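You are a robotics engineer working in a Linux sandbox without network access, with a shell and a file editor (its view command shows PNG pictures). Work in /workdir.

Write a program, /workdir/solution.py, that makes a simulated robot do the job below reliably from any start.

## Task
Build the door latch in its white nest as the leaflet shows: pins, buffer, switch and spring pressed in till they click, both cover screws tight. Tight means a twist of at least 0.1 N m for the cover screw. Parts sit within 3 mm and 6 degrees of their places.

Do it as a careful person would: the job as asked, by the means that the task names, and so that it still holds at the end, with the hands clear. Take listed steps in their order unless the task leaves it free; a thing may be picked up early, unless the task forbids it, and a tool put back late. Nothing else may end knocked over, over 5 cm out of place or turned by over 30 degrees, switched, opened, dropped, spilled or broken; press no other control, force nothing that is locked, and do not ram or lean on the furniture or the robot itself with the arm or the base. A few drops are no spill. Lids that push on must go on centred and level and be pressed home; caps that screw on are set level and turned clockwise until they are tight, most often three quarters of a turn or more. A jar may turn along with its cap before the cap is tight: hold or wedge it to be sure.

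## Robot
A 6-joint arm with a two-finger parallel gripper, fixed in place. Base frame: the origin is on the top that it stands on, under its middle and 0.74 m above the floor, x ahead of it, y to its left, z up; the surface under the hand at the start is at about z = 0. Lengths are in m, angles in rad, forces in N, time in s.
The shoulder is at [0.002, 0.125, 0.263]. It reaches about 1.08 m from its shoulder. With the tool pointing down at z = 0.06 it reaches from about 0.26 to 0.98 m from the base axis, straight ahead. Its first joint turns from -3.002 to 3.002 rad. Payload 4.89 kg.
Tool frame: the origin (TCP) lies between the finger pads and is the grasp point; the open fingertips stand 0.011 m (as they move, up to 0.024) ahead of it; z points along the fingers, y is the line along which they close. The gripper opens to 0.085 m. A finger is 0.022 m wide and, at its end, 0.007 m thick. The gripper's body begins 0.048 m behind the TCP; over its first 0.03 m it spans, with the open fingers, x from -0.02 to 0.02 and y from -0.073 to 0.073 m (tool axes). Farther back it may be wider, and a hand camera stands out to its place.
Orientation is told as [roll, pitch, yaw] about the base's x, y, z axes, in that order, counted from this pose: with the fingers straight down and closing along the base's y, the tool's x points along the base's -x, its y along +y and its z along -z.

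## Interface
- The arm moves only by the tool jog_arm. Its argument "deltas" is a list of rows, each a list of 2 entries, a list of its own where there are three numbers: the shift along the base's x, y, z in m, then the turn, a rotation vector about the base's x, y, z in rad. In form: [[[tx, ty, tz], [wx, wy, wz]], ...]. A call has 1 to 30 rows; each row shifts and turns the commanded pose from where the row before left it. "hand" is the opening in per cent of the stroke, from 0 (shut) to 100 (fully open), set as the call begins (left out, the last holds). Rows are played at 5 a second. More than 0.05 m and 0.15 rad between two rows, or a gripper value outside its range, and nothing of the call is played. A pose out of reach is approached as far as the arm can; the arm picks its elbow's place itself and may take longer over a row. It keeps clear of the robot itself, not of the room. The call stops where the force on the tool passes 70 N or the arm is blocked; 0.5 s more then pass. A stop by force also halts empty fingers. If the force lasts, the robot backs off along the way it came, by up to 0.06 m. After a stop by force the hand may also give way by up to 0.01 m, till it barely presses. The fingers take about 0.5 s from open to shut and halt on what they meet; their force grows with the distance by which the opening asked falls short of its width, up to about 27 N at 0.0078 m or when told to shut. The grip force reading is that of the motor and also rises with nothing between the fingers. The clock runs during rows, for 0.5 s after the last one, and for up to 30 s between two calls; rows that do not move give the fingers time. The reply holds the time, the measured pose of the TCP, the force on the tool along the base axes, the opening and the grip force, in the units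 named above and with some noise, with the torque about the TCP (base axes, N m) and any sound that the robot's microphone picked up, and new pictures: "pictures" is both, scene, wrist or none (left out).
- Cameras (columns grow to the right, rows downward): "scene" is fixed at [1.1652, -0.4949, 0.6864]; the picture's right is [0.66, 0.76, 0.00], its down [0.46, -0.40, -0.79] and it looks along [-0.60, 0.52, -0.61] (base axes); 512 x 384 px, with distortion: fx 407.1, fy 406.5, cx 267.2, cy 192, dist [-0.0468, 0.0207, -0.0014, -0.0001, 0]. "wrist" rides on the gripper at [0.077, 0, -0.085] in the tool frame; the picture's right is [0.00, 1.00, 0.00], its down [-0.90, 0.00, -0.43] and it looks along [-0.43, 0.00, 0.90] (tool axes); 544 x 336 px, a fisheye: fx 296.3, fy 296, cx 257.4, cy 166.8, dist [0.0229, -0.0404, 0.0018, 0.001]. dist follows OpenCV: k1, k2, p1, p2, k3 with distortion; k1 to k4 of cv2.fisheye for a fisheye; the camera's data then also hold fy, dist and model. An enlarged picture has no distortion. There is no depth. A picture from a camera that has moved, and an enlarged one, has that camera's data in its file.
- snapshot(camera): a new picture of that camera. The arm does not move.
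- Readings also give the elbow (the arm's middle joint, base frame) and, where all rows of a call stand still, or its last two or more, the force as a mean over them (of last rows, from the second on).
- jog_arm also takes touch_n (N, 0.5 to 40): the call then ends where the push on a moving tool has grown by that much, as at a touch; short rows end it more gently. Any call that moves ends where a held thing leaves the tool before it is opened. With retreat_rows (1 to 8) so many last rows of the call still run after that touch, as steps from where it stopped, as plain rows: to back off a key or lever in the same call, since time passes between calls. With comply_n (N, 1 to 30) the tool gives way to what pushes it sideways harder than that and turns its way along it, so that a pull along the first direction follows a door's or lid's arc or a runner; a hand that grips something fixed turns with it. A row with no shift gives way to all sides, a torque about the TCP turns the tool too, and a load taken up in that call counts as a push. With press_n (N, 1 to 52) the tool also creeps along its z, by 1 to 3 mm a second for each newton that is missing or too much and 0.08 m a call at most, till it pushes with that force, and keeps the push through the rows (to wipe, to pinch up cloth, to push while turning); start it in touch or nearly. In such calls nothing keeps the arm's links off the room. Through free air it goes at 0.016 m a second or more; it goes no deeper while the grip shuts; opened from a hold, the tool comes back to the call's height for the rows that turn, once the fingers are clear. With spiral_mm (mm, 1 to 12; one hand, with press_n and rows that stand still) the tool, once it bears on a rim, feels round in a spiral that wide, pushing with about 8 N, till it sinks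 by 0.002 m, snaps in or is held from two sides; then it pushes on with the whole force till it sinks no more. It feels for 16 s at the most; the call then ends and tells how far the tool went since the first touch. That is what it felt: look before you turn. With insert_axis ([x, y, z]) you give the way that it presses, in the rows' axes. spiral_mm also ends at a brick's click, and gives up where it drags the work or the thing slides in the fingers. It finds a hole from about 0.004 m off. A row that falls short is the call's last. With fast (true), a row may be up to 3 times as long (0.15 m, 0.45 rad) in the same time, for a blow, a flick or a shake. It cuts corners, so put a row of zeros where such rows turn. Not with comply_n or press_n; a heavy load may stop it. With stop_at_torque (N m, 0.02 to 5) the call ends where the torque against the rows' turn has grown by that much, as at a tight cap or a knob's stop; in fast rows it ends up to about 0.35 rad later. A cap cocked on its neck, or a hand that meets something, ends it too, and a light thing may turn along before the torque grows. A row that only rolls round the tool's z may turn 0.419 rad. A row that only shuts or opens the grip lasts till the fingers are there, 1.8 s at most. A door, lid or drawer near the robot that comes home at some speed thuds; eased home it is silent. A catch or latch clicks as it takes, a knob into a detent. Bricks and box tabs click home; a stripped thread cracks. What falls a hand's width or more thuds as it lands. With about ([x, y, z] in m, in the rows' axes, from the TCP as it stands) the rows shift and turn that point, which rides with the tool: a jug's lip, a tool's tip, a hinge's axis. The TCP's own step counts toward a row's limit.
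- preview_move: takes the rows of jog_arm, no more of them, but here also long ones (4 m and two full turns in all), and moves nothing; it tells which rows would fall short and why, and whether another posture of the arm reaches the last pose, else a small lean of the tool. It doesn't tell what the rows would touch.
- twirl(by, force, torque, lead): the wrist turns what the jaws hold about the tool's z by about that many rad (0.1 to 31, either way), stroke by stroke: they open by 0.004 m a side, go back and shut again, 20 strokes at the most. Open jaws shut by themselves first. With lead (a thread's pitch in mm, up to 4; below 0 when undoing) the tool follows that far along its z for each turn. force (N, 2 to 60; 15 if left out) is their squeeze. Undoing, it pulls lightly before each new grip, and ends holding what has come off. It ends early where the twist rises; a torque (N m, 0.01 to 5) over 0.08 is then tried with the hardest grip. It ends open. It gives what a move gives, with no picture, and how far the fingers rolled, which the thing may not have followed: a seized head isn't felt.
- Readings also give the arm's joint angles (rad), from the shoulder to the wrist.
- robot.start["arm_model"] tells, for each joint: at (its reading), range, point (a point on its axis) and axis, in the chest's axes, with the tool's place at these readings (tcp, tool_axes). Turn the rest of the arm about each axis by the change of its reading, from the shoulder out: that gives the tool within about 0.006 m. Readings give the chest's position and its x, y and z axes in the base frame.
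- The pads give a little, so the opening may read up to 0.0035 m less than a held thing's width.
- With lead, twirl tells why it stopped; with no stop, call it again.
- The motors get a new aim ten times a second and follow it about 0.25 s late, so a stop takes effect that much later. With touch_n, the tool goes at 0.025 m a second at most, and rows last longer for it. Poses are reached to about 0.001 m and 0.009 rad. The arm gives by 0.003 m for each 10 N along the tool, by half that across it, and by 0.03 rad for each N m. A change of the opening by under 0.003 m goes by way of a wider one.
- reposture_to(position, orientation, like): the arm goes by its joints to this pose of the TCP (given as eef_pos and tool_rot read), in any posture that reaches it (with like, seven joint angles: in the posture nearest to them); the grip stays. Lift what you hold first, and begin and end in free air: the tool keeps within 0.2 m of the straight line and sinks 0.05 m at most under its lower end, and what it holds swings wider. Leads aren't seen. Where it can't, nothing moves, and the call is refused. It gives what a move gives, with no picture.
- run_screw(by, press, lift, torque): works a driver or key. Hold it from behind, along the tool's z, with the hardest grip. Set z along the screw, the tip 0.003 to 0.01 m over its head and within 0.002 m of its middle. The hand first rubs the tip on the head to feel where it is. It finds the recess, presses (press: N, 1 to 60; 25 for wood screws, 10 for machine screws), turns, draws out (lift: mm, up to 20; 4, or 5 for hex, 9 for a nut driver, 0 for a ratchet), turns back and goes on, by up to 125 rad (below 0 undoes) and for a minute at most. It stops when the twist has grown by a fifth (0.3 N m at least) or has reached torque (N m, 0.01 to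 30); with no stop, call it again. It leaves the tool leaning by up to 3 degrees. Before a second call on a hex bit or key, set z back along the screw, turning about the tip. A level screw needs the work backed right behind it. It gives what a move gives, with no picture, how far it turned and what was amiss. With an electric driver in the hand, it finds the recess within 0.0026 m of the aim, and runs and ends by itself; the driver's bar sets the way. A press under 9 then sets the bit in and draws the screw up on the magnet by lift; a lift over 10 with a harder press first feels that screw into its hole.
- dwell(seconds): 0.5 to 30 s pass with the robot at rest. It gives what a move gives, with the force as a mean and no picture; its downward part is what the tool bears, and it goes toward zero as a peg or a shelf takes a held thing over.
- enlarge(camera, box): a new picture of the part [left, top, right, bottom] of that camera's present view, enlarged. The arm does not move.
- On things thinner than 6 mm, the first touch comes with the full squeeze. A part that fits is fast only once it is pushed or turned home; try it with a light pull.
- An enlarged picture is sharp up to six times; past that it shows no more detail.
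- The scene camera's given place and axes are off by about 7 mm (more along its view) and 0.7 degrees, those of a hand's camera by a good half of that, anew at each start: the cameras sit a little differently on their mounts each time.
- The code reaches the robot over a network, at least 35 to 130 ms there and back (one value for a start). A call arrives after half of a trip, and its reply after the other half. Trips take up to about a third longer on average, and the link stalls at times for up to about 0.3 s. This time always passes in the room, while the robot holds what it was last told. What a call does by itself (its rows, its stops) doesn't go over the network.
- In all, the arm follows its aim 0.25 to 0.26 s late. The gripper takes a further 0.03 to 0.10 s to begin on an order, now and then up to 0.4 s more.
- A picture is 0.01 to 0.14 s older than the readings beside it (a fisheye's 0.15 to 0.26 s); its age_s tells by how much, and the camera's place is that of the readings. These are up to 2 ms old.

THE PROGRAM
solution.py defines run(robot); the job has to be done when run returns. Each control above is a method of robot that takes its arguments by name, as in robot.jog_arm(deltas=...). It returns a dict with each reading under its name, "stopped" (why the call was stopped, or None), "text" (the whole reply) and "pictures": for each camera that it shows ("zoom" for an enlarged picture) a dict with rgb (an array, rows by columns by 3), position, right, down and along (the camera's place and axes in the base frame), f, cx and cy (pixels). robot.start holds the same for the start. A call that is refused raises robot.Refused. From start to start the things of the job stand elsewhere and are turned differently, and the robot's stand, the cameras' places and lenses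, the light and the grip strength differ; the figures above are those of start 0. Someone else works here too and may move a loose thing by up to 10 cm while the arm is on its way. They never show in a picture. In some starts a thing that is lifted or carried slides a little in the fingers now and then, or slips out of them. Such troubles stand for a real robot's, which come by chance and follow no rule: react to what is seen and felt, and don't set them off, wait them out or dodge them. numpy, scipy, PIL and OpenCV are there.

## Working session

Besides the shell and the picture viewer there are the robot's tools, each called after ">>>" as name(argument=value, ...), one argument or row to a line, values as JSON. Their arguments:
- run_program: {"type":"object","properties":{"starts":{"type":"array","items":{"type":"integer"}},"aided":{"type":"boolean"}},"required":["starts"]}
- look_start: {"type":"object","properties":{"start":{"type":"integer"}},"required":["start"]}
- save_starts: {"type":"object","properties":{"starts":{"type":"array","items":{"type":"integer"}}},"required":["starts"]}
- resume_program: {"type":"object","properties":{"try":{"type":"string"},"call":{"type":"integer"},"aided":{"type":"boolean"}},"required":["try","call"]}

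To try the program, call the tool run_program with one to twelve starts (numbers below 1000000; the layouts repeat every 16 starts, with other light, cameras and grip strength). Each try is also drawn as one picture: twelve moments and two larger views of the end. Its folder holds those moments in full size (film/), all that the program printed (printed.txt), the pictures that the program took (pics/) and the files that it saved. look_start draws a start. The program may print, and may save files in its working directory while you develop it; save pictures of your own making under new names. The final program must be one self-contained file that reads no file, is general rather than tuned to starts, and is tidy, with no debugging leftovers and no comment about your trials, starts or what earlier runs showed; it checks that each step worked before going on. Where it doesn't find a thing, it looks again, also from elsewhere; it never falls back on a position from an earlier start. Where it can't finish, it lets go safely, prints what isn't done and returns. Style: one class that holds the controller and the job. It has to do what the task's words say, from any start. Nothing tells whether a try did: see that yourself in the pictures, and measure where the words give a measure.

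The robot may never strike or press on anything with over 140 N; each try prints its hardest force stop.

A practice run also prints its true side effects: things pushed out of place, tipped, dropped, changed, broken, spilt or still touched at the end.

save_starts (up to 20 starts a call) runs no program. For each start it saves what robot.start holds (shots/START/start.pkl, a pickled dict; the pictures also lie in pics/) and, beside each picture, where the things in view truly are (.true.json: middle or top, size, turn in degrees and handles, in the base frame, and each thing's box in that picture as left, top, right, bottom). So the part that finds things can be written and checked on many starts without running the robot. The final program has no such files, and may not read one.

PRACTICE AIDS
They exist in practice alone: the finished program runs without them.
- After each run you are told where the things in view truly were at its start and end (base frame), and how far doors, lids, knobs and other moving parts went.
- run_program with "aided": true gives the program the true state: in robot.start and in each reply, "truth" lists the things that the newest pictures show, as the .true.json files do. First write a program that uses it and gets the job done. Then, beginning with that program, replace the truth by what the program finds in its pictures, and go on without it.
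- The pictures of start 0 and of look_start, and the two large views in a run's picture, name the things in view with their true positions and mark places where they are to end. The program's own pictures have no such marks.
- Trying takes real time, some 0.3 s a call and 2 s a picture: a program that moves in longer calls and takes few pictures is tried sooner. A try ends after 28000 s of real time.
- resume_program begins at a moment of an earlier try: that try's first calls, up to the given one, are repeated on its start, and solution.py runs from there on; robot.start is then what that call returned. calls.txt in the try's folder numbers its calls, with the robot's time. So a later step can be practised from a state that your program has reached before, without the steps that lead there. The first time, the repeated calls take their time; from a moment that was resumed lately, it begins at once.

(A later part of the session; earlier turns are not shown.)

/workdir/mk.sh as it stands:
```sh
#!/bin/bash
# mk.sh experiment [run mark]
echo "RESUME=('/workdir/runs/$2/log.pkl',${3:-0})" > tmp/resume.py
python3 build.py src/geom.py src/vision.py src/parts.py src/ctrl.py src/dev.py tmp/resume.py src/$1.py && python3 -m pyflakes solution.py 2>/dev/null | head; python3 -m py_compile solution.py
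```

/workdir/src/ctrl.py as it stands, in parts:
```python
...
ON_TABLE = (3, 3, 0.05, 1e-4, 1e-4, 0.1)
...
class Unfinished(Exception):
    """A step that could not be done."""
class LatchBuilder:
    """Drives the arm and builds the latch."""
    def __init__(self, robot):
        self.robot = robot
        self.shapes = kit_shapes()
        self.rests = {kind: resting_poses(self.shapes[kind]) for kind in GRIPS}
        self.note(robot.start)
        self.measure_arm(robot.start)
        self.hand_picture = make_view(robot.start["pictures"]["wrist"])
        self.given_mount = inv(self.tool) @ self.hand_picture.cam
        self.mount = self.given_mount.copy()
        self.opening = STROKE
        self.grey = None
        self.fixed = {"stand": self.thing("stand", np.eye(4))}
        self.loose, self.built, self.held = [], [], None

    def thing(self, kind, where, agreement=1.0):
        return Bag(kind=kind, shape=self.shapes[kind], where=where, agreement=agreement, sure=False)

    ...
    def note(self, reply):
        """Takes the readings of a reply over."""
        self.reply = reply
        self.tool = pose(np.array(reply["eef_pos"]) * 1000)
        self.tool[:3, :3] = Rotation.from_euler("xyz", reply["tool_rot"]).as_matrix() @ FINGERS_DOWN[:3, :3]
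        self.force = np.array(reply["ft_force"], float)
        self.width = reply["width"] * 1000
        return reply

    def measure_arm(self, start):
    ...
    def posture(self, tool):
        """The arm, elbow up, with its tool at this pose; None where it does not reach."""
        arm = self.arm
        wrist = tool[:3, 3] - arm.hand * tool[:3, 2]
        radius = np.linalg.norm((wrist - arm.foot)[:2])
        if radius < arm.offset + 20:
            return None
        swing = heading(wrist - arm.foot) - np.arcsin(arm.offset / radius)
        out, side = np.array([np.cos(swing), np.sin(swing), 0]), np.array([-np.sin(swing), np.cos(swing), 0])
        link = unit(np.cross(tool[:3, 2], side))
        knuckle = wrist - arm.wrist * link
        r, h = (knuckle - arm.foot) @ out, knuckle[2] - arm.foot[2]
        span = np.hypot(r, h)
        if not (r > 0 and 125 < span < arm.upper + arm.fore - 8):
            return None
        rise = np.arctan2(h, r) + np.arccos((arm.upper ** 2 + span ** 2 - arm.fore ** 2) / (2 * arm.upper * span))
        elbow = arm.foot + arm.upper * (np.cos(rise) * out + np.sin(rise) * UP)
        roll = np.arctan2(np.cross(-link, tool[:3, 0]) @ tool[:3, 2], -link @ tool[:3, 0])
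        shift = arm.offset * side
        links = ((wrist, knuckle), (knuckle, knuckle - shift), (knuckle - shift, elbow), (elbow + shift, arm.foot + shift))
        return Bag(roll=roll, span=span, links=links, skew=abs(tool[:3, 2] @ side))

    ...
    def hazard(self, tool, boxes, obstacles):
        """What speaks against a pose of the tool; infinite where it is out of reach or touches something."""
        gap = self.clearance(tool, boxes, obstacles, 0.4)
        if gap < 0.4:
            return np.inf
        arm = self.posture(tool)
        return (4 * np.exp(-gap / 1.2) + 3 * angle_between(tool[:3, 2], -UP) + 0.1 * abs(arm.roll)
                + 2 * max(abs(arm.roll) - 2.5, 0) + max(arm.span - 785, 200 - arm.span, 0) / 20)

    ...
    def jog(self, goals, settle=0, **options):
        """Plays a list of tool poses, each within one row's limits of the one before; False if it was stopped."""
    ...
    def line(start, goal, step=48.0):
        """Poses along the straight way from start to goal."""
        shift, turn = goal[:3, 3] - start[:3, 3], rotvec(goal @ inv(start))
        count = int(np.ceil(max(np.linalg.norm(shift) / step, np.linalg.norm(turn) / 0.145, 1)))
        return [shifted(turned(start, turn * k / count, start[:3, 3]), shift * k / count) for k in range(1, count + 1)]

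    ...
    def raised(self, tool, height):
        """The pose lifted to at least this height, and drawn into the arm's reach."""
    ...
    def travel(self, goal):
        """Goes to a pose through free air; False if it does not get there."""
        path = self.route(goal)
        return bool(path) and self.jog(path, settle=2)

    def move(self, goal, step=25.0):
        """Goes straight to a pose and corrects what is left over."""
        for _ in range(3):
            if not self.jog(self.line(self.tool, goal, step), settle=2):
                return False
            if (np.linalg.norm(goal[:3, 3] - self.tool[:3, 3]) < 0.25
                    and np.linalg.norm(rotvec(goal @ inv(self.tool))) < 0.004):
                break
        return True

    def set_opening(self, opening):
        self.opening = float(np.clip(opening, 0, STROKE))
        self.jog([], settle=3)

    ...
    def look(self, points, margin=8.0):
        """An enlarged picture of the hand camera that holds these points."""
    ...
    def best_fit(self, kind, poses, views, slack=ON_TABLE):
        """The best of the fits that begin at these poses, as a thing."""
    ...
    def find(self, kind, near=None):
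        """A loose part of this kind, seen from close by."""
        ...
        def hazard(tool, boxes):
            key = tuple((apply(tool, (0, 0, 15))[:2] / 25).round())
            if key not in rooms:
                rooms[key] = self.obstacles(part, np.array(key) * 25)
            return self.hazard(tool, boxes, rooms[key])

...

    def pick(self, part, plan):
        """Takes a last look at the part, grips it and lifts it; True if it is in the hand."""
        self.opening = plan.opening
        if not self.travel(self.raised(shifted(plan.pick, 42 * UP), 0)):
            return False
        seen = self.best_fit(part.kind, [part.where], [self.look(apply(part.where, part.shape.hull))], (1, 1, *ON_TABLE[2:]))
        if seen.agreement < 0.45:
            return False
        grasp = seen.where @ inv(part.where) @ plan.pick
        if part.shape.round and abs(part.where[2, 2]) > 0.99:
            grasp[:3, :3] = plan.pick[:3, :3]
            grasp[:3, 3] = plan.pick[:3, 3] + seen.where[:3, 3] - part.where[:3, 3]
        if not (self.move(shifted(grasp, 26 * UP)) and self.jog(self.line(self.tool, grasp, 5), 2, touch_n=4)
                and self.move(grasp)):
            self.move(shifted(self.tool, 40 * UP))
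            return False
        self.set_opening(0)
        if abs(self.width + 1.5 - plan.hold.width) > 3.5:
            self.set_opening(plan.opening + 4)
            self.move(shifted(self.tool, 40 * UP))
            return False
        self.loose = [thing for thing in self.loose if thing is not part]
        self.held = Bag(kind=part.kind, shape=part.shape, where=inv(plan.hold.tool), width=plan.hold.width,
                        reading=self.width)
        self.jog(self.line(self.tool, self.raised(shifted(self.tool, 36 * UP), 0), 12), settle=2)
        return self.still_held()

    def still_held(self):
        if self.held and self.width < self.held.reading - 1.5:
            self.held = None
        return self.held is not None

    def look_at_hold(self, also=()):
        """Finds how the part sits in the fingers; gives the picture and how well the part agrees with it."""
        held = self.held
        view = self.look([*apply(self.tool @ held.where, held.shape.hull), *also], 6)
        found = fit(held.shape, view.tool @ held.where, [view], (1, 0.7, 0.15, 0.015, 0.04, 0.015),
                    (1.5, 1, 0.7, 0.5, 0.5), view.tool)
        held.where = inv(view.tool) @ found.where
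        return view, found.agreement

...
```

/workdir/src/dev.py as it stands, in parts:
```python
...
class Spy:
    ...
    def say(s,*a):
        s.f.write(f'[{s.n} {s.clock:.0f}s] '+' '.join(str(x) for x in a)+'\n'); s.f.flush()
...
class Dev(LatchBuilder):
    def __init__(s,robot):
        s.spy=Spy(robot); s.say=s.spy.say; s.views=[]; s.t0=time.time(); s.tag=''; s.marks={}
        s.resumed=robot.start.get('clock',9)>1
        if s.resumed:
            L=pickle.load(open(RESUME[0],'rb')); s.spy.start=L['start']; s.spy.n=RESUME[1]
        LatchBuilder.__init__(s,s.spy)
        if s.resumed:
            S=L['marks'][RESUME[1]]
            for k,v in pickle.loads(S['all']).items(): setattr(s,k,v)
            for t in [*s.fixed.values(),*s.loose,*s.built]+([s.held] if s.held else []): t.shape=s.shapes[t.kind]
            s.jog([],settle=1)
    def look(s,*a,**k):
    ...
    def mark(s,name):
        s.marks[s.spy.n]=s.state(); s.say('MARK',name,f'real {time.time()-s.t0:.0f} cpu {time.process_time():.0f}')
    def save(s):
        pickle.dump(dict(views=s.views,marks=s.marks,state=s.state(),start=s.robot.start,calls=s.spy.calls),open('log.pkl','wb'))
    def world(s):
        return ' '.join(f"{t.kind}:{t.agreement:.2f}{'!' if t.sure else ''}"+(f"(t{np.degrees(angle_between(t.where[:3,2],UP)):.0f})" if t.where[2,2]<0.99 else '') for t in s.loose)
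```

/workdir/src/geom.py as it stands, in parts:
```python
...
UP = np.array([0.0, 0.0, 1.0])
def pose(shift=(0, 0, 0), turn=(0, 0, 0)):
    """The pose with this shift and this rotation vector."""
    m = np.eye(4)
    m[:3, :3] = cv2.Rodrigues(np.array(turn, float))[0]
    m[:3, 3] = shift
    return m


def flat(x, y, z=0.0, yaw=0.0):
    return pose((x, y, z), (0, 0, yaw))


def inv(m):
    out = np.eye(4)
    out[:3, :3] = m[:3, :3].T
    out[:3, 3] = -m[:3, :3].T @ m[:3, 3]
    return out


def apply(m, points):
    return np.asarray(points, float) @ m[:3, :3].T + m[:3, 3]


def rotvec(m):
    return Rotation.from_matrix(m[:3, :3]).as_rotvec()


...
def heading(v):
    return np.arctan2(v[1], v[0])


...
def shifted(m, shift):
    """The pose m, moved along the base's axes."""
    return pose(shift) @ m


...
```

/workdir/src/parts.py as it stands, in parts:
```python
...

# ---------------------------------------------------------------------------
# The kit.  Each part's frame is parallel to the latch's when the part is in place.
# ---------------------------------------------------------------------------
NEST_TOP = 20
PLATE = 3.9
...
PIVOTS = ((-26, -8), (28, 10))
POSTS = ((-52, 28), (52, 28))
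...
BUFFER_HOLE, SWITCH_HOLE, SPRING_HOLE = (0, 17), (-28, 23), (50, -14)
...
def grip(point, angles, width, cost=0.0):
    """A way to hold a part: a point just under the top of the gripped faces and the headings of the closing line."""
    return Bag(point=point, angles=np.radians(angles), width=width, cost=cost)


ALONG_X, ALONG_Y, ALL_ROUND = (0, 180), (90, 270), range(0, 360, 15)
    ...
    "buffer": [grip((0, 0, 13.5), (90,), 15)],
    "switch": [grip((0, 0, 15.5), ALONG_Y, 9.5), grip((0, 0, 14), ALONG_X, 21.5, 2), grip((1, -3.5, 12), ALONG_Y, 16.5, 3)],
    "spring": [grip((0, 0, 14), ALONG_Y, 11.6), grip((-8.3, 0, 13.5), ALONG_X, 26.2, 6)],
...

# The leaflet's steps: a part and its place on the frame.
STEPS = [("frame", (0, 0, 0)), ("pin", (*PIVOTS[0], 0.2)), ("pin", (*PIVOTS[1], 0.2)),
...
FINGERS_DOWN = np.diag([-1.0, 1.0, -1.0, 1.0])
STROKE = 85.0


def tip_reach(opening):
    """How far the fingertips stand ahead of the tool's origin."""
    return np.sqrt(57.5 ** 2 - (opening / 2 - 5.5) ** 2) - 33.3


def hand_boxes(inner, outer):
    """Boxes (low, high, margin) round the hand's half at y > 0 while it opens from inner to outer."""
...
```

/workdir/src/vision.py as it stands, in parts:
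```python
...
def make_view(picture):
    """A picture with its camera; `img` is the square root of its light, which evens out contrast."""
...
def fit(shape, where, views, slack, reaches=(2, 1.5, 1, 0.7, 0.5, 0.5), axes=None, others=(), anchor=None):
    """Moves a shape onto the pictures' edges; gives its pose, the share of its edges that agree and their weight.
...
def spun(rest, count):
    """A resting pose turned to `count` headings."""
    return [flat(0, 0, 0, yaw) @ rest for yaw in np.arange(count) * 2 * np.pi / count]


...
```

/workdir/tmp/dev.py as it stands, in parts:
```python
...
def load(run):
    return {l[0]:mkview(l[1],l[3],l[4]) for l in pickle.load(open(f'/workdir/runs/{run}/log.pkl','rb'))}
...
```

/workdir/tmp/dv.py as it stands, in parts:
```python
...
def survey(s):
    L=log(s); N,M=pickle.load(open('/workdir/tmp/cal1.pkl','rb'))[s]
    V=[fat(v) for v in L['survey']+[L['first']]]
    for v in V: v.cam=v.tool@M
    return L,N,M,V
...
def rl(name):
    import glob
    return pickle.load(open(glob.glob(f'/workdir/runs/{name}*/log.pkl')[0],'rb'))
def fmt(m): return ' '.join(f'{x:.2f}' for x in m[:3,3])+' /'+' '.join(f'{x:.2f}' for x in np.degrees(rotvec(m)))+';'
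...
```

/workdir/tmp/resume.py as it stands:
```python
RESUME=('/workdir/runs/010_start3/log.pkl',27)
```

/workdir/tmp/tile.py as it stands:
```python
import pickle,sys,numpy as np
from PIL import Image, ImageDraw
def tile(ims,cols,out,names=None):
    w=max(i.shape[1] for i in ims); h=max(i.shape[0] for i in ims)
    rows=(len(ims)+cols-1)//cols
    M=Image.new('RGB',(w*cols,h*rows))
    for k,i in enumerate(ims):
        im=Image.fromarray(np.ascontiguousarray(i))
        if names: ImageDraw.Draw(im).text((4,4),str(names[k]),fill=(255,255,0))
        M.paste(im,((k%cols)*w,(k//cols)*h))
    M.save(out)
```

```bash
cd /workdir && cat runs/014_start3/trace.txt | cut -c1-260; python3 -c "
import pickle
for s in range(16):
    try:
        S=pickle.load(open(f'shots/{s}/start.pkl','rb')); print(s,S['chest position'],S['arm_model']['point'][0],end=' | ')
    except Exception as e: pass"
```

```text
[29 56s] z30 az-45: l0y0=280 l0y90=280 l0y-90=280 l0y150=290(joint 6 at its end (1 ) l15y0=210 l-20y0=350
[29 56s] z30 az-20: l0y0=270 l0y90=280 l0y-90=270 l0y150=290(joint 6 at its end (1 ) l15y0=210 l-20y0=350
[29 56s] z30 az0: l0y0=280 l0y90=280 l0y-90=270 l0y150=290(joint 6 at its end (1 ) l15y0=210 l-20y0=350
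[29 56s] z30 az20: l0y0=280 l0y90=270 l0y-90=270 l0y150=290(joint 6 at its end (1 ) l15y0=210 l-20y0=350
[29 56s] z30 az40: l0y0=280 l0y90=280 l0y-90=270 l0y150=290(joint 6 at its end (1 ) l15y0=210 l-20y0=350
[29 56s] z30 az60: l0y0=270 l0y90=270 l0y-90=270 l0y150=290(joint 6 at its end (1 ) l15y0=210 l-20y0=350
[29 56s] z30 az80: l0y0=270 l0y90=270 l0y-90=270 l0y150=290(joint 6 at its end (1 ) l15y0=200 l-20y0=350
[29 56s] z30 az100: l0y0=270 l0y90=270 l0y-90=270 l0y150=290(joint 6 at its end (1 ) l15y0=210 l-20y0=350
[29 56s] z150 az-45: l0y0=220 l0y90=220 l0y-90=220 l0y150=290(joint 6 at its end (1 ) l15y0=150 l-20y0=330
[29 56s] z150 az-20: l0y0=220 l0y90=220 l0y-90=220 l0y150=290(joint 6 at its end (1 ) l15y0=150 l-20y0=330
[29 56s] z150 az0: l0y0=220 l0y90=220 l0y-90=220 l0y150=290(joint 6 at its end (1 ) l15y0=150 l-20y0=330
[29 56s] z150 az20: l0y0=220 l0y90=220 l0y-90=220 l0y150=290(joint 6 at its end (1 ) l15y0=150 l-20y0=330
[29 56s] z150 az40: l0y0=220 l0y90=220 l0y-90=220 l0y150=290(joint 6 at its end (1 ) l15y0=150 l-20y0=330
[29 56s] z150 az60: l0y0=220 l0y90=220 l0y-90=220 l0y150=290(joint 6 at its end (1 ) l15y0=150 l-20y0=330
[29 56s] z150 az80: l0y0=280 l0y90=280 l0y-90=280 l0y150=290(joint 6 at its end (1 ) l15y0=230 l-20y0=330
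[29 56s] z150 az100: l0y0=270 l0y90=270 l0y-90=270 l0y150=290(joint 6 at its end (1 ) l15y0=220 l-20y0=330
[29 56s] z300 az-45: l0y0=180 l0y90=170 l0y-90=170 l0y150=290(joint 6 at its end (1 ) l15y0=150 l-20y0=210(the arm can't take tha)
[29 56s] z300 az-20: l0y0=180 l0y90=170 l0y-90=170 l0y150=290(joint 6 at its end (1 ) l15y0=150 l-20y0=210(the arm can't take tha)
[29 56s] z300 az0: l0y0=180 l0y90=170 l0y-90=170 l0y150=290(joint 6 at its end (1 ) l15y0=150 l-20y0=210(the arm can't take tha)
[29 56s] z300 az20: l0y0=180 l0y90=170 l0y-90=170 l0y150=290(joint 6 at its end (1 ) l15y0=150 l-20y0=210(the arm can't take tha)
[29 56s] z300 az40: l0y0=170 l0y90=170 l0y-90=170 l0y150=290(joint 6 at its end (1 ) l15y0=150 l-20y0=210(the arm can't take tha)
[29 56s] z300 az60: l0y0=350 l0y90=350 l0y-90=350 l0y150=350 l15y0=290 l-20y0=370
[29 56s] z300 az80: l0y0=370 l0y90=370 l0y-90=370 l0y150=370 l15y0=310 l-20y0=370
[29 56s] z300 az100: l0y0=350 l0y90=350 l0y-90=350 l0y150=340 l15y0=280 l-20y0=370
0 [0.0002, -0.0001, 0.2629] [0.06, 0.0, 0.0] | 1 [-0.0001, 0.0001, 0.263] [0.06, 0.0, 0.0] | 2 [-0.0001, -0.0001, 0.263] [0.06, 0.0, 0.0] | 3 [0.0001, 0.0, 0.2633] [0.06, 0.0, 0.0] | 4 [-0.0, -0.0, 0.263] [0.06, 0.0, 0.0] | 5 [0.0001, -0.0002, 0.263] [0.06, 0.0, 0.0] | 6 [0.0001, 0.0, 0.263] [0.06, 0.0, 0.0] | 7 [-0.0001, -0.0003, 0.263] [0.06, 0.0, 0.0] | 8 [-0.0011, -0.0001, 0.2629] [0.06, 0.0, 0.0] | 9 [-0.0, -0.0, 0.2631] [0.06, 0.0, 0.0] | 10 [0.0002, 0.0, 0.263] [0.06, 0.0, 0.0] | 12 [0.0002, 0.0001, 0.2631] [0.06, 0.0, 0.0] | 13 [0.0, -0.0001, 0.2629] [0.06, 0.0, 0.0] | 14 [-0.0, -0.0, 0.2628] [0.06, 0.0, 0.0] | 15 [0.0003, -0.0, 0.2629] [0.06, 0.0, 0.0] | 
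```

```bash
cd /workdir/tmp && cat > v2.py <<'EOF'
from dv import *
from ctrl import *
L=rl('010_start3'); b=LatchBuilder(Bag(start=L['start'])); foot=b.arm.foot*(1,1,0)
for z,az,lean,r in [(30,0,0,280),(30,0,15,215),(30,0,-20,355),(150,0,0,225),(150,0,15,155),(150,0,-20,335),(300,0,0,180),(300,0,-20,215),(150,80,0,285),(150,100,0,275),(150,80,15,235),(150,100,15,225),(300,60,0,355),(300,60,15,295),(300,80,15,315),(300,100,0,355),(300,100,15,285),(150,60,0,230),(300,40,0,180)]:
    T=shifted(flat(0,0,0,np.radians(az))@pose((r,0,z),(0,np.radians(lean),0))@FINGERS_DOWN,foot); a=b.posture(T)
    if a is None: print(z,az,lean,None); continue
    w,k=a.links[0]; e=a.links[2][1]; e2=a.links[3][0]
    print(z,az,lean,'span',round(a.span),'wrist r,h',round(np.linalg.norm((w-foot)[:2])),round(w[2]),'knuckle r,h',round(np.sqrt(np.linalg.norm((k-foot)[:2])**2-134**2)),round(k[2]),'elbow',e.round(),e2.round())
ims=[make_view(pickle.load(open(f'/workdir/shots/{s}/start.pkl','rb'))['pictures']['scene']).rgb for s in (3,7,8)]
tile(ims,3,'a.png')
EOF
python3 v2.py
```

```text
30 0 0 span 146 wrist r,h 280 272 knuckle r,h 146 272 elbow [184. -68. 664.] [249.  50. 664.]
30 0 15 span 148 wrist r,h 278 264 knuckle r,h 146 287 elbow [149. -49. 676.] [213.  69. 676.]
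30 0 -20 span 146 wrist r,h 272 257 knuckle r,h 142 227 elbow [ 284. -126.  602.] [350. -10. 602.]
150 0 0 span 152 wrist r,h 225 392 knuckle r,h 81 392 elbow [-136.  146.  611.] [-57. 253. 611.]
150 0 15 span 159 wrist r,h 218 384 knuckle r,h 74 405 elbow [-154.  167.  590.] [-71. 273. 590.]
150 0 -20 span 145 wrist r,h 252 377 knuckle r,h 118 348 elbow [-19.  50. 678.] [ 52. 163. 678.]
300 0 0 span 280 wrist r,h 180 542 knuckle r,h 20 542 elbow [-185.  273.  478.] [-85. 362. 478.]
300 0 -20 None
150 80 0 span 199 wrist r,h 285 392 knuckle r,h 151 392 elbow [-17. -99. 669.] [-123.  -16.  669.]
150 100 0 span 190 wrist r,h 275 392 knuckle r,h 140 392 elbow [  13. -135.  664.] [-113.  -91.  664.]
150 80 15 span 222 wrist r,h 298 384 knuckle r,h 168 407 elbow [-13. -98. 671.] [-120.  -17.  671.]
150 100 15 span 213 wrist r,h 288 384 knuckle r,h 157 407 elbow [  18. -131.  666.] [-109.  -90.  666.]
300 60 0 span 361 wrist r,h 355 542 knuckle r,h 229 542 elbow [-54. -88. 663.] [-136.   17.  663.]
300 60 15 span 377 wrist r,h 358 534 knuckle r,h 234 558 elbow [-53. -88. 664.] [-135.   18.  664.]
300 80 15 span 390 wrist r,h 378 534 knuckle r,h 256 558 elbow [  -1. -102.  671.] [-116.  -34.  671.]
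300 100 0 span 361 wrist r,h 355 542 knuckle r,h 229 542 elbow [  30. -141.  663.] [-101. -113.  663.]
300 100 15 span 370 wrist r,h 348 534 knuckle r,h 224 558 elbow [  26. -151.  659.] [-105. -122.  659.]
150 60 0 span 155 wrist r,h 230 392 knuckle r,h 87 392 elbow [-152.  -96.  619.] [-207.   26.  619.]
300 40 0 span 280 wrist r,h 180 542 knuckle r,h 20 542 elbow [-303.   52.  478.] [-284.  184.  478.]
```

View /workdir/tmp/a.png

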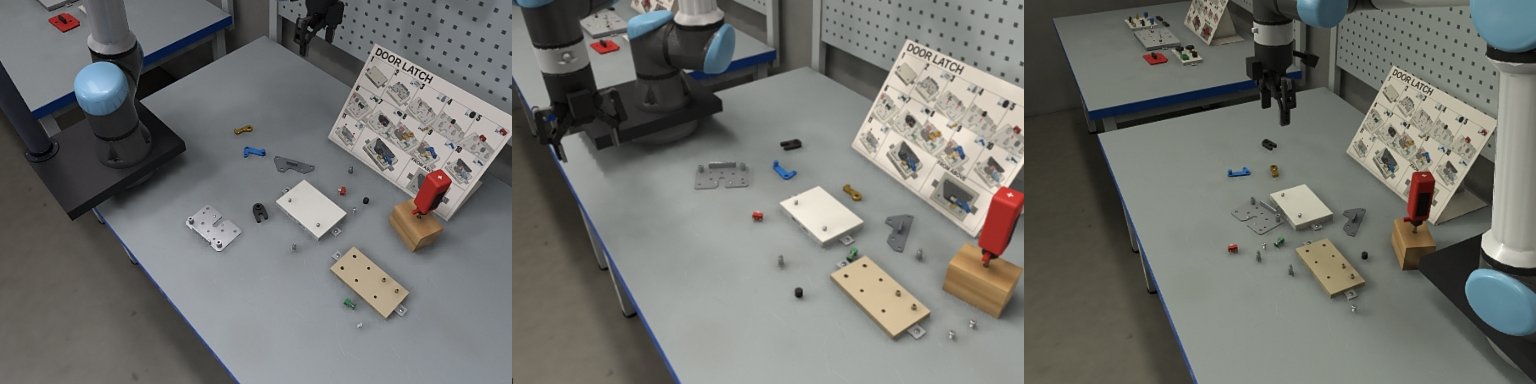

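```bash
cd /workdir && python3 - <<'EOF'
p='src/parts.py'; s=open(p).read()
s=s.replace("""[grip((0, 0, 15.5), ALONG_Y, 9.5), grip((0, 0, 14), ALONG_X, 21.5, 2), grip((1, -3.5, 12), ALONG_Y, 16.5, 3)]""","""[grip((1, -3.5, 11.3), ALONG_Y, 16.5), grip((0, 0, 12.5), ALONG_X, 21.5, 2)]""")
a=s.index("# The leaflet's steps"); b=s.index("# ---------------------------------------------------------------------------\n# The hand.")
s=s[:a]+'''
def step(kind, place, entry, top, straddle=0.0, clicks=False, yaw=0.0, lean=None):
    """A step of the leaflet: a part, its place on the frame and how far above that it first meets its guide.

    `top` is where the fingertips, `straddle` apart, can press on it.  With a lean it is set in aslant."""
    seat = flat(*place, np.radians(yaw))
    return Bag(kind=kind, seat=seat, entry=entry, top=top, straddle=straddle, clicks=clicks,
               slant=np.eye(4) if lean is None else pose((0, 0, 1), np.radians(lean)))


STEPS = [
    step("frame", (0, 0, 0), 9.6, (0, 12, PLATE)),
    *[step("pin", (*pivot, 0.2), 3.7, (0, 0, 29.2), clicks=True) for pivot in PIVOTS],
    step("buffer", (*BUFFER_HOLE, 0.2), 3.7, (0, 0, 17.75), clicks=True),
    step("switch", (*SWITCH_HOLE, 0.2), 3.2, (0, 0, 16.4), clicks=True, lean=(13, 0, 0)),
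    step("spring", (*SPRING_HOLE, 0.2), 3.7, (0, 0, 15.8), clicks=True),
    step("claw", (*PIVOTS[0], 6), 23.4, (0, 0, 16.1), 13),
    step("pawl", (*PIVOTS[1], 6), 23.4, (0, 0, 9.85), 13, yaw=-1),
    step("lever", (*PIVOTS[1], 16), 13.4, (0, 0, 5.75), 13),
    step("cover", (0, 0, 23), 6.4, (-4, 17, 16.6)),
    *[step("screw", (*post, 14), 12, (0, 0, 16)) for post in POSTS],
]

'''+s[b:]
s=s.replace("STROKE = 85.0\n","STROKE = 85.0\nPOLE = (-70, -200)\n")
open(p,'w').write(s)

p='src/ctrl.py'; s=open(p).read()
s=s.replace("125 < span <","165 < span <")
s=s.replace("""        roll = np.arctan2(np.cross(-link""","""        if np.linalg.norm(elbow[:2] - POLE) < 130:
            return None
        roll = np.arctan2(np.cross(-link""")
s=s.replace("max(arm.span - 785, 200 - arm.span, 0) / 20)","max(arm.span - 785, 185 - arm.span, 0) / 20)")
s=s.replace('''        for _ in range(3):
            if not self.jog(self.line(self.tool, goal, step), settle=2):
                return False
            if (np.linalg.norm(goal[:3, 3] - self.tool[:3, 3]) < 0.25
                    and np.linalg.norm(rotvec(goal @ inv(self.tool))) < 0.004):
                break
        return True
''','''        for _ in range(4):
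            if not self.jog(self.line(self.tool, goal, step), settle=2):
                return False
            if np.linalg.norm(goal[:3, 3] - self.tool[:3, 3]) < tolerance:
                break
        return True
''').replace("def move(self, goal, step=25.0):","def move(self, goal, tolerance=0.7, step=25.0):")
s=s.replace("""        self.width = reply["width"] * 1000
""","""        self.width = reply["width"] * 1000
        self.clicked |= any(sound in reply.get("heard", "") for sound in ("snap", "click"))
""").replace("""        self.note(robot.start)
""","""        self.clicked = False
        self.note(robot.start)
""")
a=s.index("    def pick(self")
s=s[:a]+'''    def pick(self, part, plan):
        """Takes a last look at the part, grips it and lifts it; True if it is in the hand."""
        self.opening = plan.opening
        if not self.travel(self.raised(shifted(plan.pick, 42 * UP), 0)):
            return False
        seen = self.best_fit(part.kind, [part.where], [self.look(apply(part.where, part.shape.hull))], (1, 1, *ON_TABLE[2:]))
        if seen.agreement < 0.45:
            return False
        grasp = seen.where @ inv(part.where) @ plan.pick
        if part.shape.round and abs(part.where[2, 2]) > 0.99:
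            grasp[:3, :3] = plan.pick[:3, :3]
            grasp[:3, 3] = plan.pick[:3, 3] + seen.where[:3, 3] - part.where[:3, 3]
        if not (self.move(shifted(grasp, 28 * UP)) and self.jog(self.line(self.tool, grasp, 5), 2, touch_n=4)
                and (np.linalg.norm((grasp - self.tool)[:3, 3]) < 0.7 or self.move(grasp))):
            self.rise()
            return False
        self.set_opening(0)
        if abs(self.width - plan.hold.width) > 2.5:
            self.set_opening(plan.opening)
            self.rise()
            return False
        self.loose = [thing for thing in self.loose if thing is not part]
        miss = (inv(self.tool) @ grasp)[:3, 3] * (1, 0, 1)
        self.held = Bag(kind=part.kind, shape=part.shape, where=shifted(inv(plan.hold.tool), miss),
                        width=plan.hold.width, reading=self.width)
        self.rise(36)
        return self.still_held()

    def rise(self, height=40):
        self.jog(self.line(self.tool, self.raised(shifted(self.tool, height * UP), 0), 12), settle=2)

    def still_held(self):
        if self.held and self.width < self.held.reading - 1.5:
            self.held = None
        return self.held is not None

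    def look_at_hold(self):
        """Finds how the part sits in the fingers; gives how well it agrees with the picture."""
        held = self.held
        view = self.look(apply(self.tool @ held.where, held.shape.hull), 6)
        found = fit(held.shape, view.tool @ held.where, [view], (1, 0.2, 0.15, 0.015, 0.04, 0.015),
                    (1.5, 1, 0.7, 0.5, 0.5), view.tool)
        held.where = inv(view.tool) @ found.where
        return found.agreement

    def release(self):
        """Lets go and draws the hand up."""
        self.set_opening(self.held.width + 4.5)
        self.held = None
        self.rise()

    def carrying(self, target, height):
        """The tool's pose that holds the part this high over its target."""
        return shifted(target, height * UP) @ inv(self.held.where)

    def height_over(self, target):
        return (self.tool @ self.held.where)[2, 3] - target[2, 3]

    def lower(self, target, entry, press):
        """Carries the held part over its target and feels it down into place; True if its guide has taken it."""
        if not (self.travel(self.carrying(target, entry + 14)) and self.still_held()):
            return False
        self.look_at_hold()
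        self.move(self.carrying(target, entry + 6), 0.5)
        self.jog(self.line(self.tool, self.carrying(target, -1.5), 2.5), 2, touch_n=5)
        if self.still_held() and not self.clicked and (press > 8 or self.height_over(target) > 1.5):
            self.jog([], 3, press_n=press, spiral_mm=3, insert_axis=[0, 0, -1])
        return self.still_held() and (self.clicked or self.height_over(target) < max(entry - 5, 0.6 * entry))

    def press_home(self, part, step):
        """Presses on a part with the fingertips; gives how far it stands above its place."""
        self.opening = step.straddle
        boxes = hand_boxes(step.straddle, step.straddle)
        top = apply(part.where, step.top) + tip_reach(step.straddle) * UP
        obstacles = self.obstacles(part, top)
        tool = min((shifted(spin, top) for spin in spun(FINGERS_DOWN, 24)),
                   key=lambda tool: self.hazard(shifted(tool, 1.5 * UP), boxes, obstacles))
        if not self.travel(shifted(tool, 32 * UP)):
            return np.inf
        self.move(shifted(tool, 16 * UP))
        self.jog(self.line(self.tool, shifted(tool, -3 * UP), 2.5), 2, touch_n=4)
        self.jog([], 6, press_n=15 if step.clicks else 6)
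        excess = self.tool[2, 3] - tool[2, 3]
        self.rise()
        return excess

    def inspect(self, part):
        """Looks at a part that has been set in, and notes its true turn; True if it sits in its place."""
        others = [(thing.shape, thing.where) for thing in self.built if thing is not part]
        view = self.look(apply(part.where, part.shape.hull), 8)
        found = fit(part.shape, part.where, [view], (1, 1, 0.05, 1e-3, 1e-3, 0.1), others=others)
        off = inv(part.where) @ found.where
        turn = 0 if part.shape.round else heading(off[:3, 0])
        part.where = part.where @ flat(0, 0, 0, turn)
        return found.agreement > 0.45 and np.linalg.norm(off[:3, 3]) < 1.5 and abs(turn) < np.radians(3.5)

    def install(self, step):
        """Does one step of the leaflet."""
        seat = self.fixed["nest"].where @ flat(0, 0, NEST_TOP) @ step.seat
        if step.kind == "lever":
            seat[:3, :3] = self.built[-1].where[:3, :3]
        part = self.find(step.kind)
        plan = self.plan(part, [seat @ step.slant @ spin for spin in spun(np.eye(4), 24 if part.shape.round else 1)])
        if not self.pick(part, plan):
            raise Unfinished("pick")
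        self.clicked = False
        if not self.lower(plan.target, step.entry, 12 if step.clicks else 7):
            raise Unfinished("lower")
        if step.kind == "screw":
            return plan
        home = self.clicked if step.clicks else self.height_over(seat) < 1.2
        self.release()
        part = self.thing(step.kind, seat)
        self.built.append(part)
        if not home or True:
            self.press_home(part, step)
        self.inspect(part)
'''
open(p,'w').write(s)

p='src/dev.py'; s=open(p).read()
s=s.replace("            for k,v in pickle.loads(S['all']).items(): setattr(s,k,v)\n","            for k,v in pickle.loads(S['all']).items(): setattr(s,k,v)\n            s.mount=S['mount']\n")
s+='''    def plan(s,part,targets,*a,**k):
        t=time.time(); p=LatchBuilder.plan(s,part,targets,*a,**k); s.say('plan',part.kind,fmt(part.where),len(targets),p and (round(float(p.cost),1),fmt(p.hold.tool),p.opening),round(time.time()-t,1)); return p
    def pick(s,part,plan):
        r=LatchBuilder.pick(s,part,plan); s.say('pick',r,round(s.width,1)); return r
    def look_at_hold(s):
        w=s.held.where; r=LatchBuilder.look_at_hold(s); s.say('hold',s.held and fmt(pose(-w[:3,3])@s.held.where@inv(w)@pose(w[:3,3])),r); return r
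    def lower(s,target,*a,**k):
        r=LatchBuilder.lower(s,target,*a,**k); s.say('lower',r,s.held and fmt(inv(target)@s.tool@s.held.where),s.force,s.clicked); return r
    def press_home(s,*a):
        r=LatchBuilder.press_home(s,*a); s.say('press_home',round(r,2),s.clicked); return r
    def inspect(s,part,*a):
        w=part.where; r=LatchBuilder.inspect(s,part,*a); s.say('inspect',r,fmt(inv(w)@part.where),[(t['foot_top_z'],t['yaw'],t['tilt']) for t in s.spy.truth or [] if part.kind in t['name']]); return r
'''
open(p,'w').write(s)
EOF
cat > src/x_a.py <<'EOF'
def run(robot):
    b=Dev(robot); say=b.say
    try:
        if not b.resumed: b.survey(); say('nest',fmt(b.fixed['nest'].where),'mount',fmt(inv(b.given_mount)@b.mount),b.world()); b.mark('survey')
        for step in STEPS[len(b.built):11]:
            b.tag=step.kind; b.install(step); b.mark(step.kind)
    except Exception:
        say(traceback.format_exc())
    b.save()
EOF
./mk.sh x_a 010_start3 27; cd tmp; python3 -c "
from dv import *
L=rl('013_start3')
print([r for n,name,k,r in L['calls'] if n==77][0].keys())
print([r for n,name,k,r in L['calls'] if n==77][0]['heard'].__repr__())"
```

```text
dict_keys(['stopped', 'text', 'clock', 'eef_pos', 'tool_rot', 'ft_force', 'mean force', 'torque', 'width', 'grasp_force', 'joint angles', 'elbow', "joints allow a turn about the tool's z of", 'the tool went since the first touch', 'chest position', 'chest axes', 'heard', 'stopped in row 3'])
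'snap'
```

```bash
cd /workdir; ls; wc -l src/*.py; cat mk.sh; cat src/x_a.py; cat src/dev.py
```

```text
__pycache__
build.py
mk.sh
pics
runs
shots
solution.py
src
start0
tmp
  686 src/ctrl.py
   59 src/dev.py
  253 src/geom.py
  159 src/parts.py
  294 src/vision.py
    9 src/x_a.py
   23 src/x_b.py
   34 src/x_survey.py
 1517 total
#!/bin/bash
# mk.sh experiment [run mark]
echo "RESUME=('/workdir/runs/$2/log.pkl',${3:-0})" > tmp/resume.py
python3 build.py src/geom.py src/vision.py src/parts.py src/ctrl.py src/dev.py tmp/resume.py src/$1.py && python3 -m pyflakes solution.py 2>/dev/null | head; python3 -m py_compile solution.py
def run(robot):
    b=Dev(robot); say=b.say
    try:
        if not b.resumed: b.survey(); say('nest',fmt(b.fixed['nest'].where),'mount',fmt(inv(b.given_mount)@b.mount),b.world()); b.mark('survey')
        for step in STEPS[len(b.built):11]:
            b.tag=step.kind; b.install(step); b.mark(step.kind)
    except Exception:
        say(traceback.format_exc())
    b.save()
import pickle,time,traceback,os
class Spy:
    def __init__(s,robot):
        s.r=robot; s.start=robot.start; s.Refused=robot.Refused; s.n=0; s.f=open('trace.txt','w'); s.truth=robot.start.get('truth'); s.clock=0; s.calls=[]
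    def say(s,*a):
        s.f.write(f'[{s.n} {s.clock:.0f}s] '+' '.join(str(x) for x in a)+'\n'); s.f.flush()
    def __getattr__(s,name):
        def call(**k):
            r=getattr(s.r,name)(**k); s.n+=1; s.clock=r.get('clock',s.clock)
            if r.get('truth'): s.truth=r['truth']
            skip=('clock','eef_pos','tool_rot','ft_force','torque','width','grasp_force','joint angles','elbow','chest','mean force','joints allow')
            extra=[l for l in r['text'].split('\n') if l and not l.startswith(skip)] if name not in('enlarge','snapshot') else []
            s.calls.append((s.n,name,k,{a:b for a,b in r.items() if a not in('pictures','truth')}))
            if extra or r.get('stopped'): s.say('   ',name,{a:(round(b,2) if isinstance(b,float) else b) for a,b in k.items() if a not in('deltas','hand')},'|',' / '.join(extra)[:300],'F',r.get('ft_force'),'w',r.get('width'))
            return r
        return call
def fmt(m):
    return ' '.join(f'{x:.2f}' for x in m[:3,3])+' /'+' '.join(f'{x:.1f}' for x in np.degrees(rotvec(m)))+';'
class Dev(LatchBuilder):
    def __init__(s,robot):
        s.spy=Spy(robot); s.say=s.spy.say; s.views=[]; s.t0=time.time(); s.tag=''; s.marks={}
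        s.resumed=robot.start.get('clock',9)>1
        if s.resumed:
            L=pickle.load(open(RESUME[0],'rb')); s.spy.start=L['start']; s.spy.n=RESUME[1]
        LatchBuilder.__init__(s,s.spy)
        if s.resumed:
            S=L['marks'][RESUME[1]]
            for k,v in pickle.loads(S['all']).items(): setattr(s,k,v)
            s.mount=S['mount']
            for t in [*s.fixed.values(),*s.loose,*s.built]+([s.held] if s.held else []): t.shape=s.shapes[t.kind]
            s.jog([],settle=1)
    def look(s,*a,**k):
        v=LatchBuilder.look(s,*a,**k)
        s.views.append(dict(n=s.spy.n,tag=s.tag,jpg=cv2.imencode('.png',v.rgb)[1],cam=v.cam,tool=v.tool,f=v.f,c=v.c,width=s.held.width if s.held else s.width,truth=s.spy.truth,held=s.held and (s.held.kind,s.held.where.copy())))
        return v
    def state(s):
        things=[*s.fixed.values(),*s.loose,*s.built]+([s.held] if s.held else [])
        for t in things: t.shape=None
        blob=pickle.dumps({k:v for k,v in vars(s).items() if k not in('spy','say','views','t0','marks','robot','shapes','rests','reply','resumed','hand_picture')})
        for t in things: t.shape=s.shapes[t.kind]
        return dict(all=blob,mount=s.mount,given=s.given_mount,arm=s.arm,grey=s.grey,fixed={k:t.where for k,t in s.fixed.items()},loose=[(t.kind,t.where,t.agreement,t.sure) for t in s.loose],built=[(t.kind,t.where) for t in s.built],n=s.spy.n)
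    def mark(s,name):
        s.marks[s.spy.n]=s.state(); s.say('MARK',name,f'real {time.time()-s.t0:.0f} cpu {time.process_time():.0f}')
    def save(s):
        pickle.dump(dict(views=s.views,marks=s.marks,state=s.state(),start=s.robot.start,calls=s.spy.calls),open('log.pkl','wb'))
    def world(s):
        return ' '.join(f"{t.kind}:{t.agreement:.2f}{'!' if t.sure else ''}"+(f"(t{np.degrees(angle_between(t.where[:3,2],UP)):.0f})" if t.where[2,2]<0.99 else '') for t in s.loose)
    def plan(s,part,targets,*a,**k):
        t=time.time(); p=LatchBuilder.plan(s,part,targets,*a,**k); s.say('plan',part.kind,fmt(part.where),len(targets),p and (round(float(p.cost),1),fmt(p.hold.tool),p.opening),round(time.time()-t,1)); return p
    def pick(s,part,plan):
        r=LatchBuilder.pick(s,part,plan); s.say('pick',r,round(s.width,1)); return r
    def look_at_hold(s):
        w=s.held.where; r=LatchBuilder.look_at_hold(s); s.say('hold',s.held and fmt(pose(-w[:3,3])@s.held.where@inv(w)@pose(w[:3,3])),r); return r
    def lower(s,target,*a,**k):
        r=LatchBuilder.lower(s,target,*a,**k); s.say('lower',r,s.held and fmt(inv(target)@s.tool@s.held.where),s.force,s.clicked); return r
    def press_home(s,*a):
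        r=LatchBuilder.press_home(s,*a); s.say('press_home',round(r,2),s.clicked); return r
    def inspect(s,part,*a):
        w=part.where; r=LatchBuilder.inspect(s,part,*a); s.say('inspect',r,fmt(inv(w)@part.where),[(t['foot_top_z'],t['yaw'],t['tilt']) for t in s.spy.truth or [] if part.kind in t['name']]); return r
```

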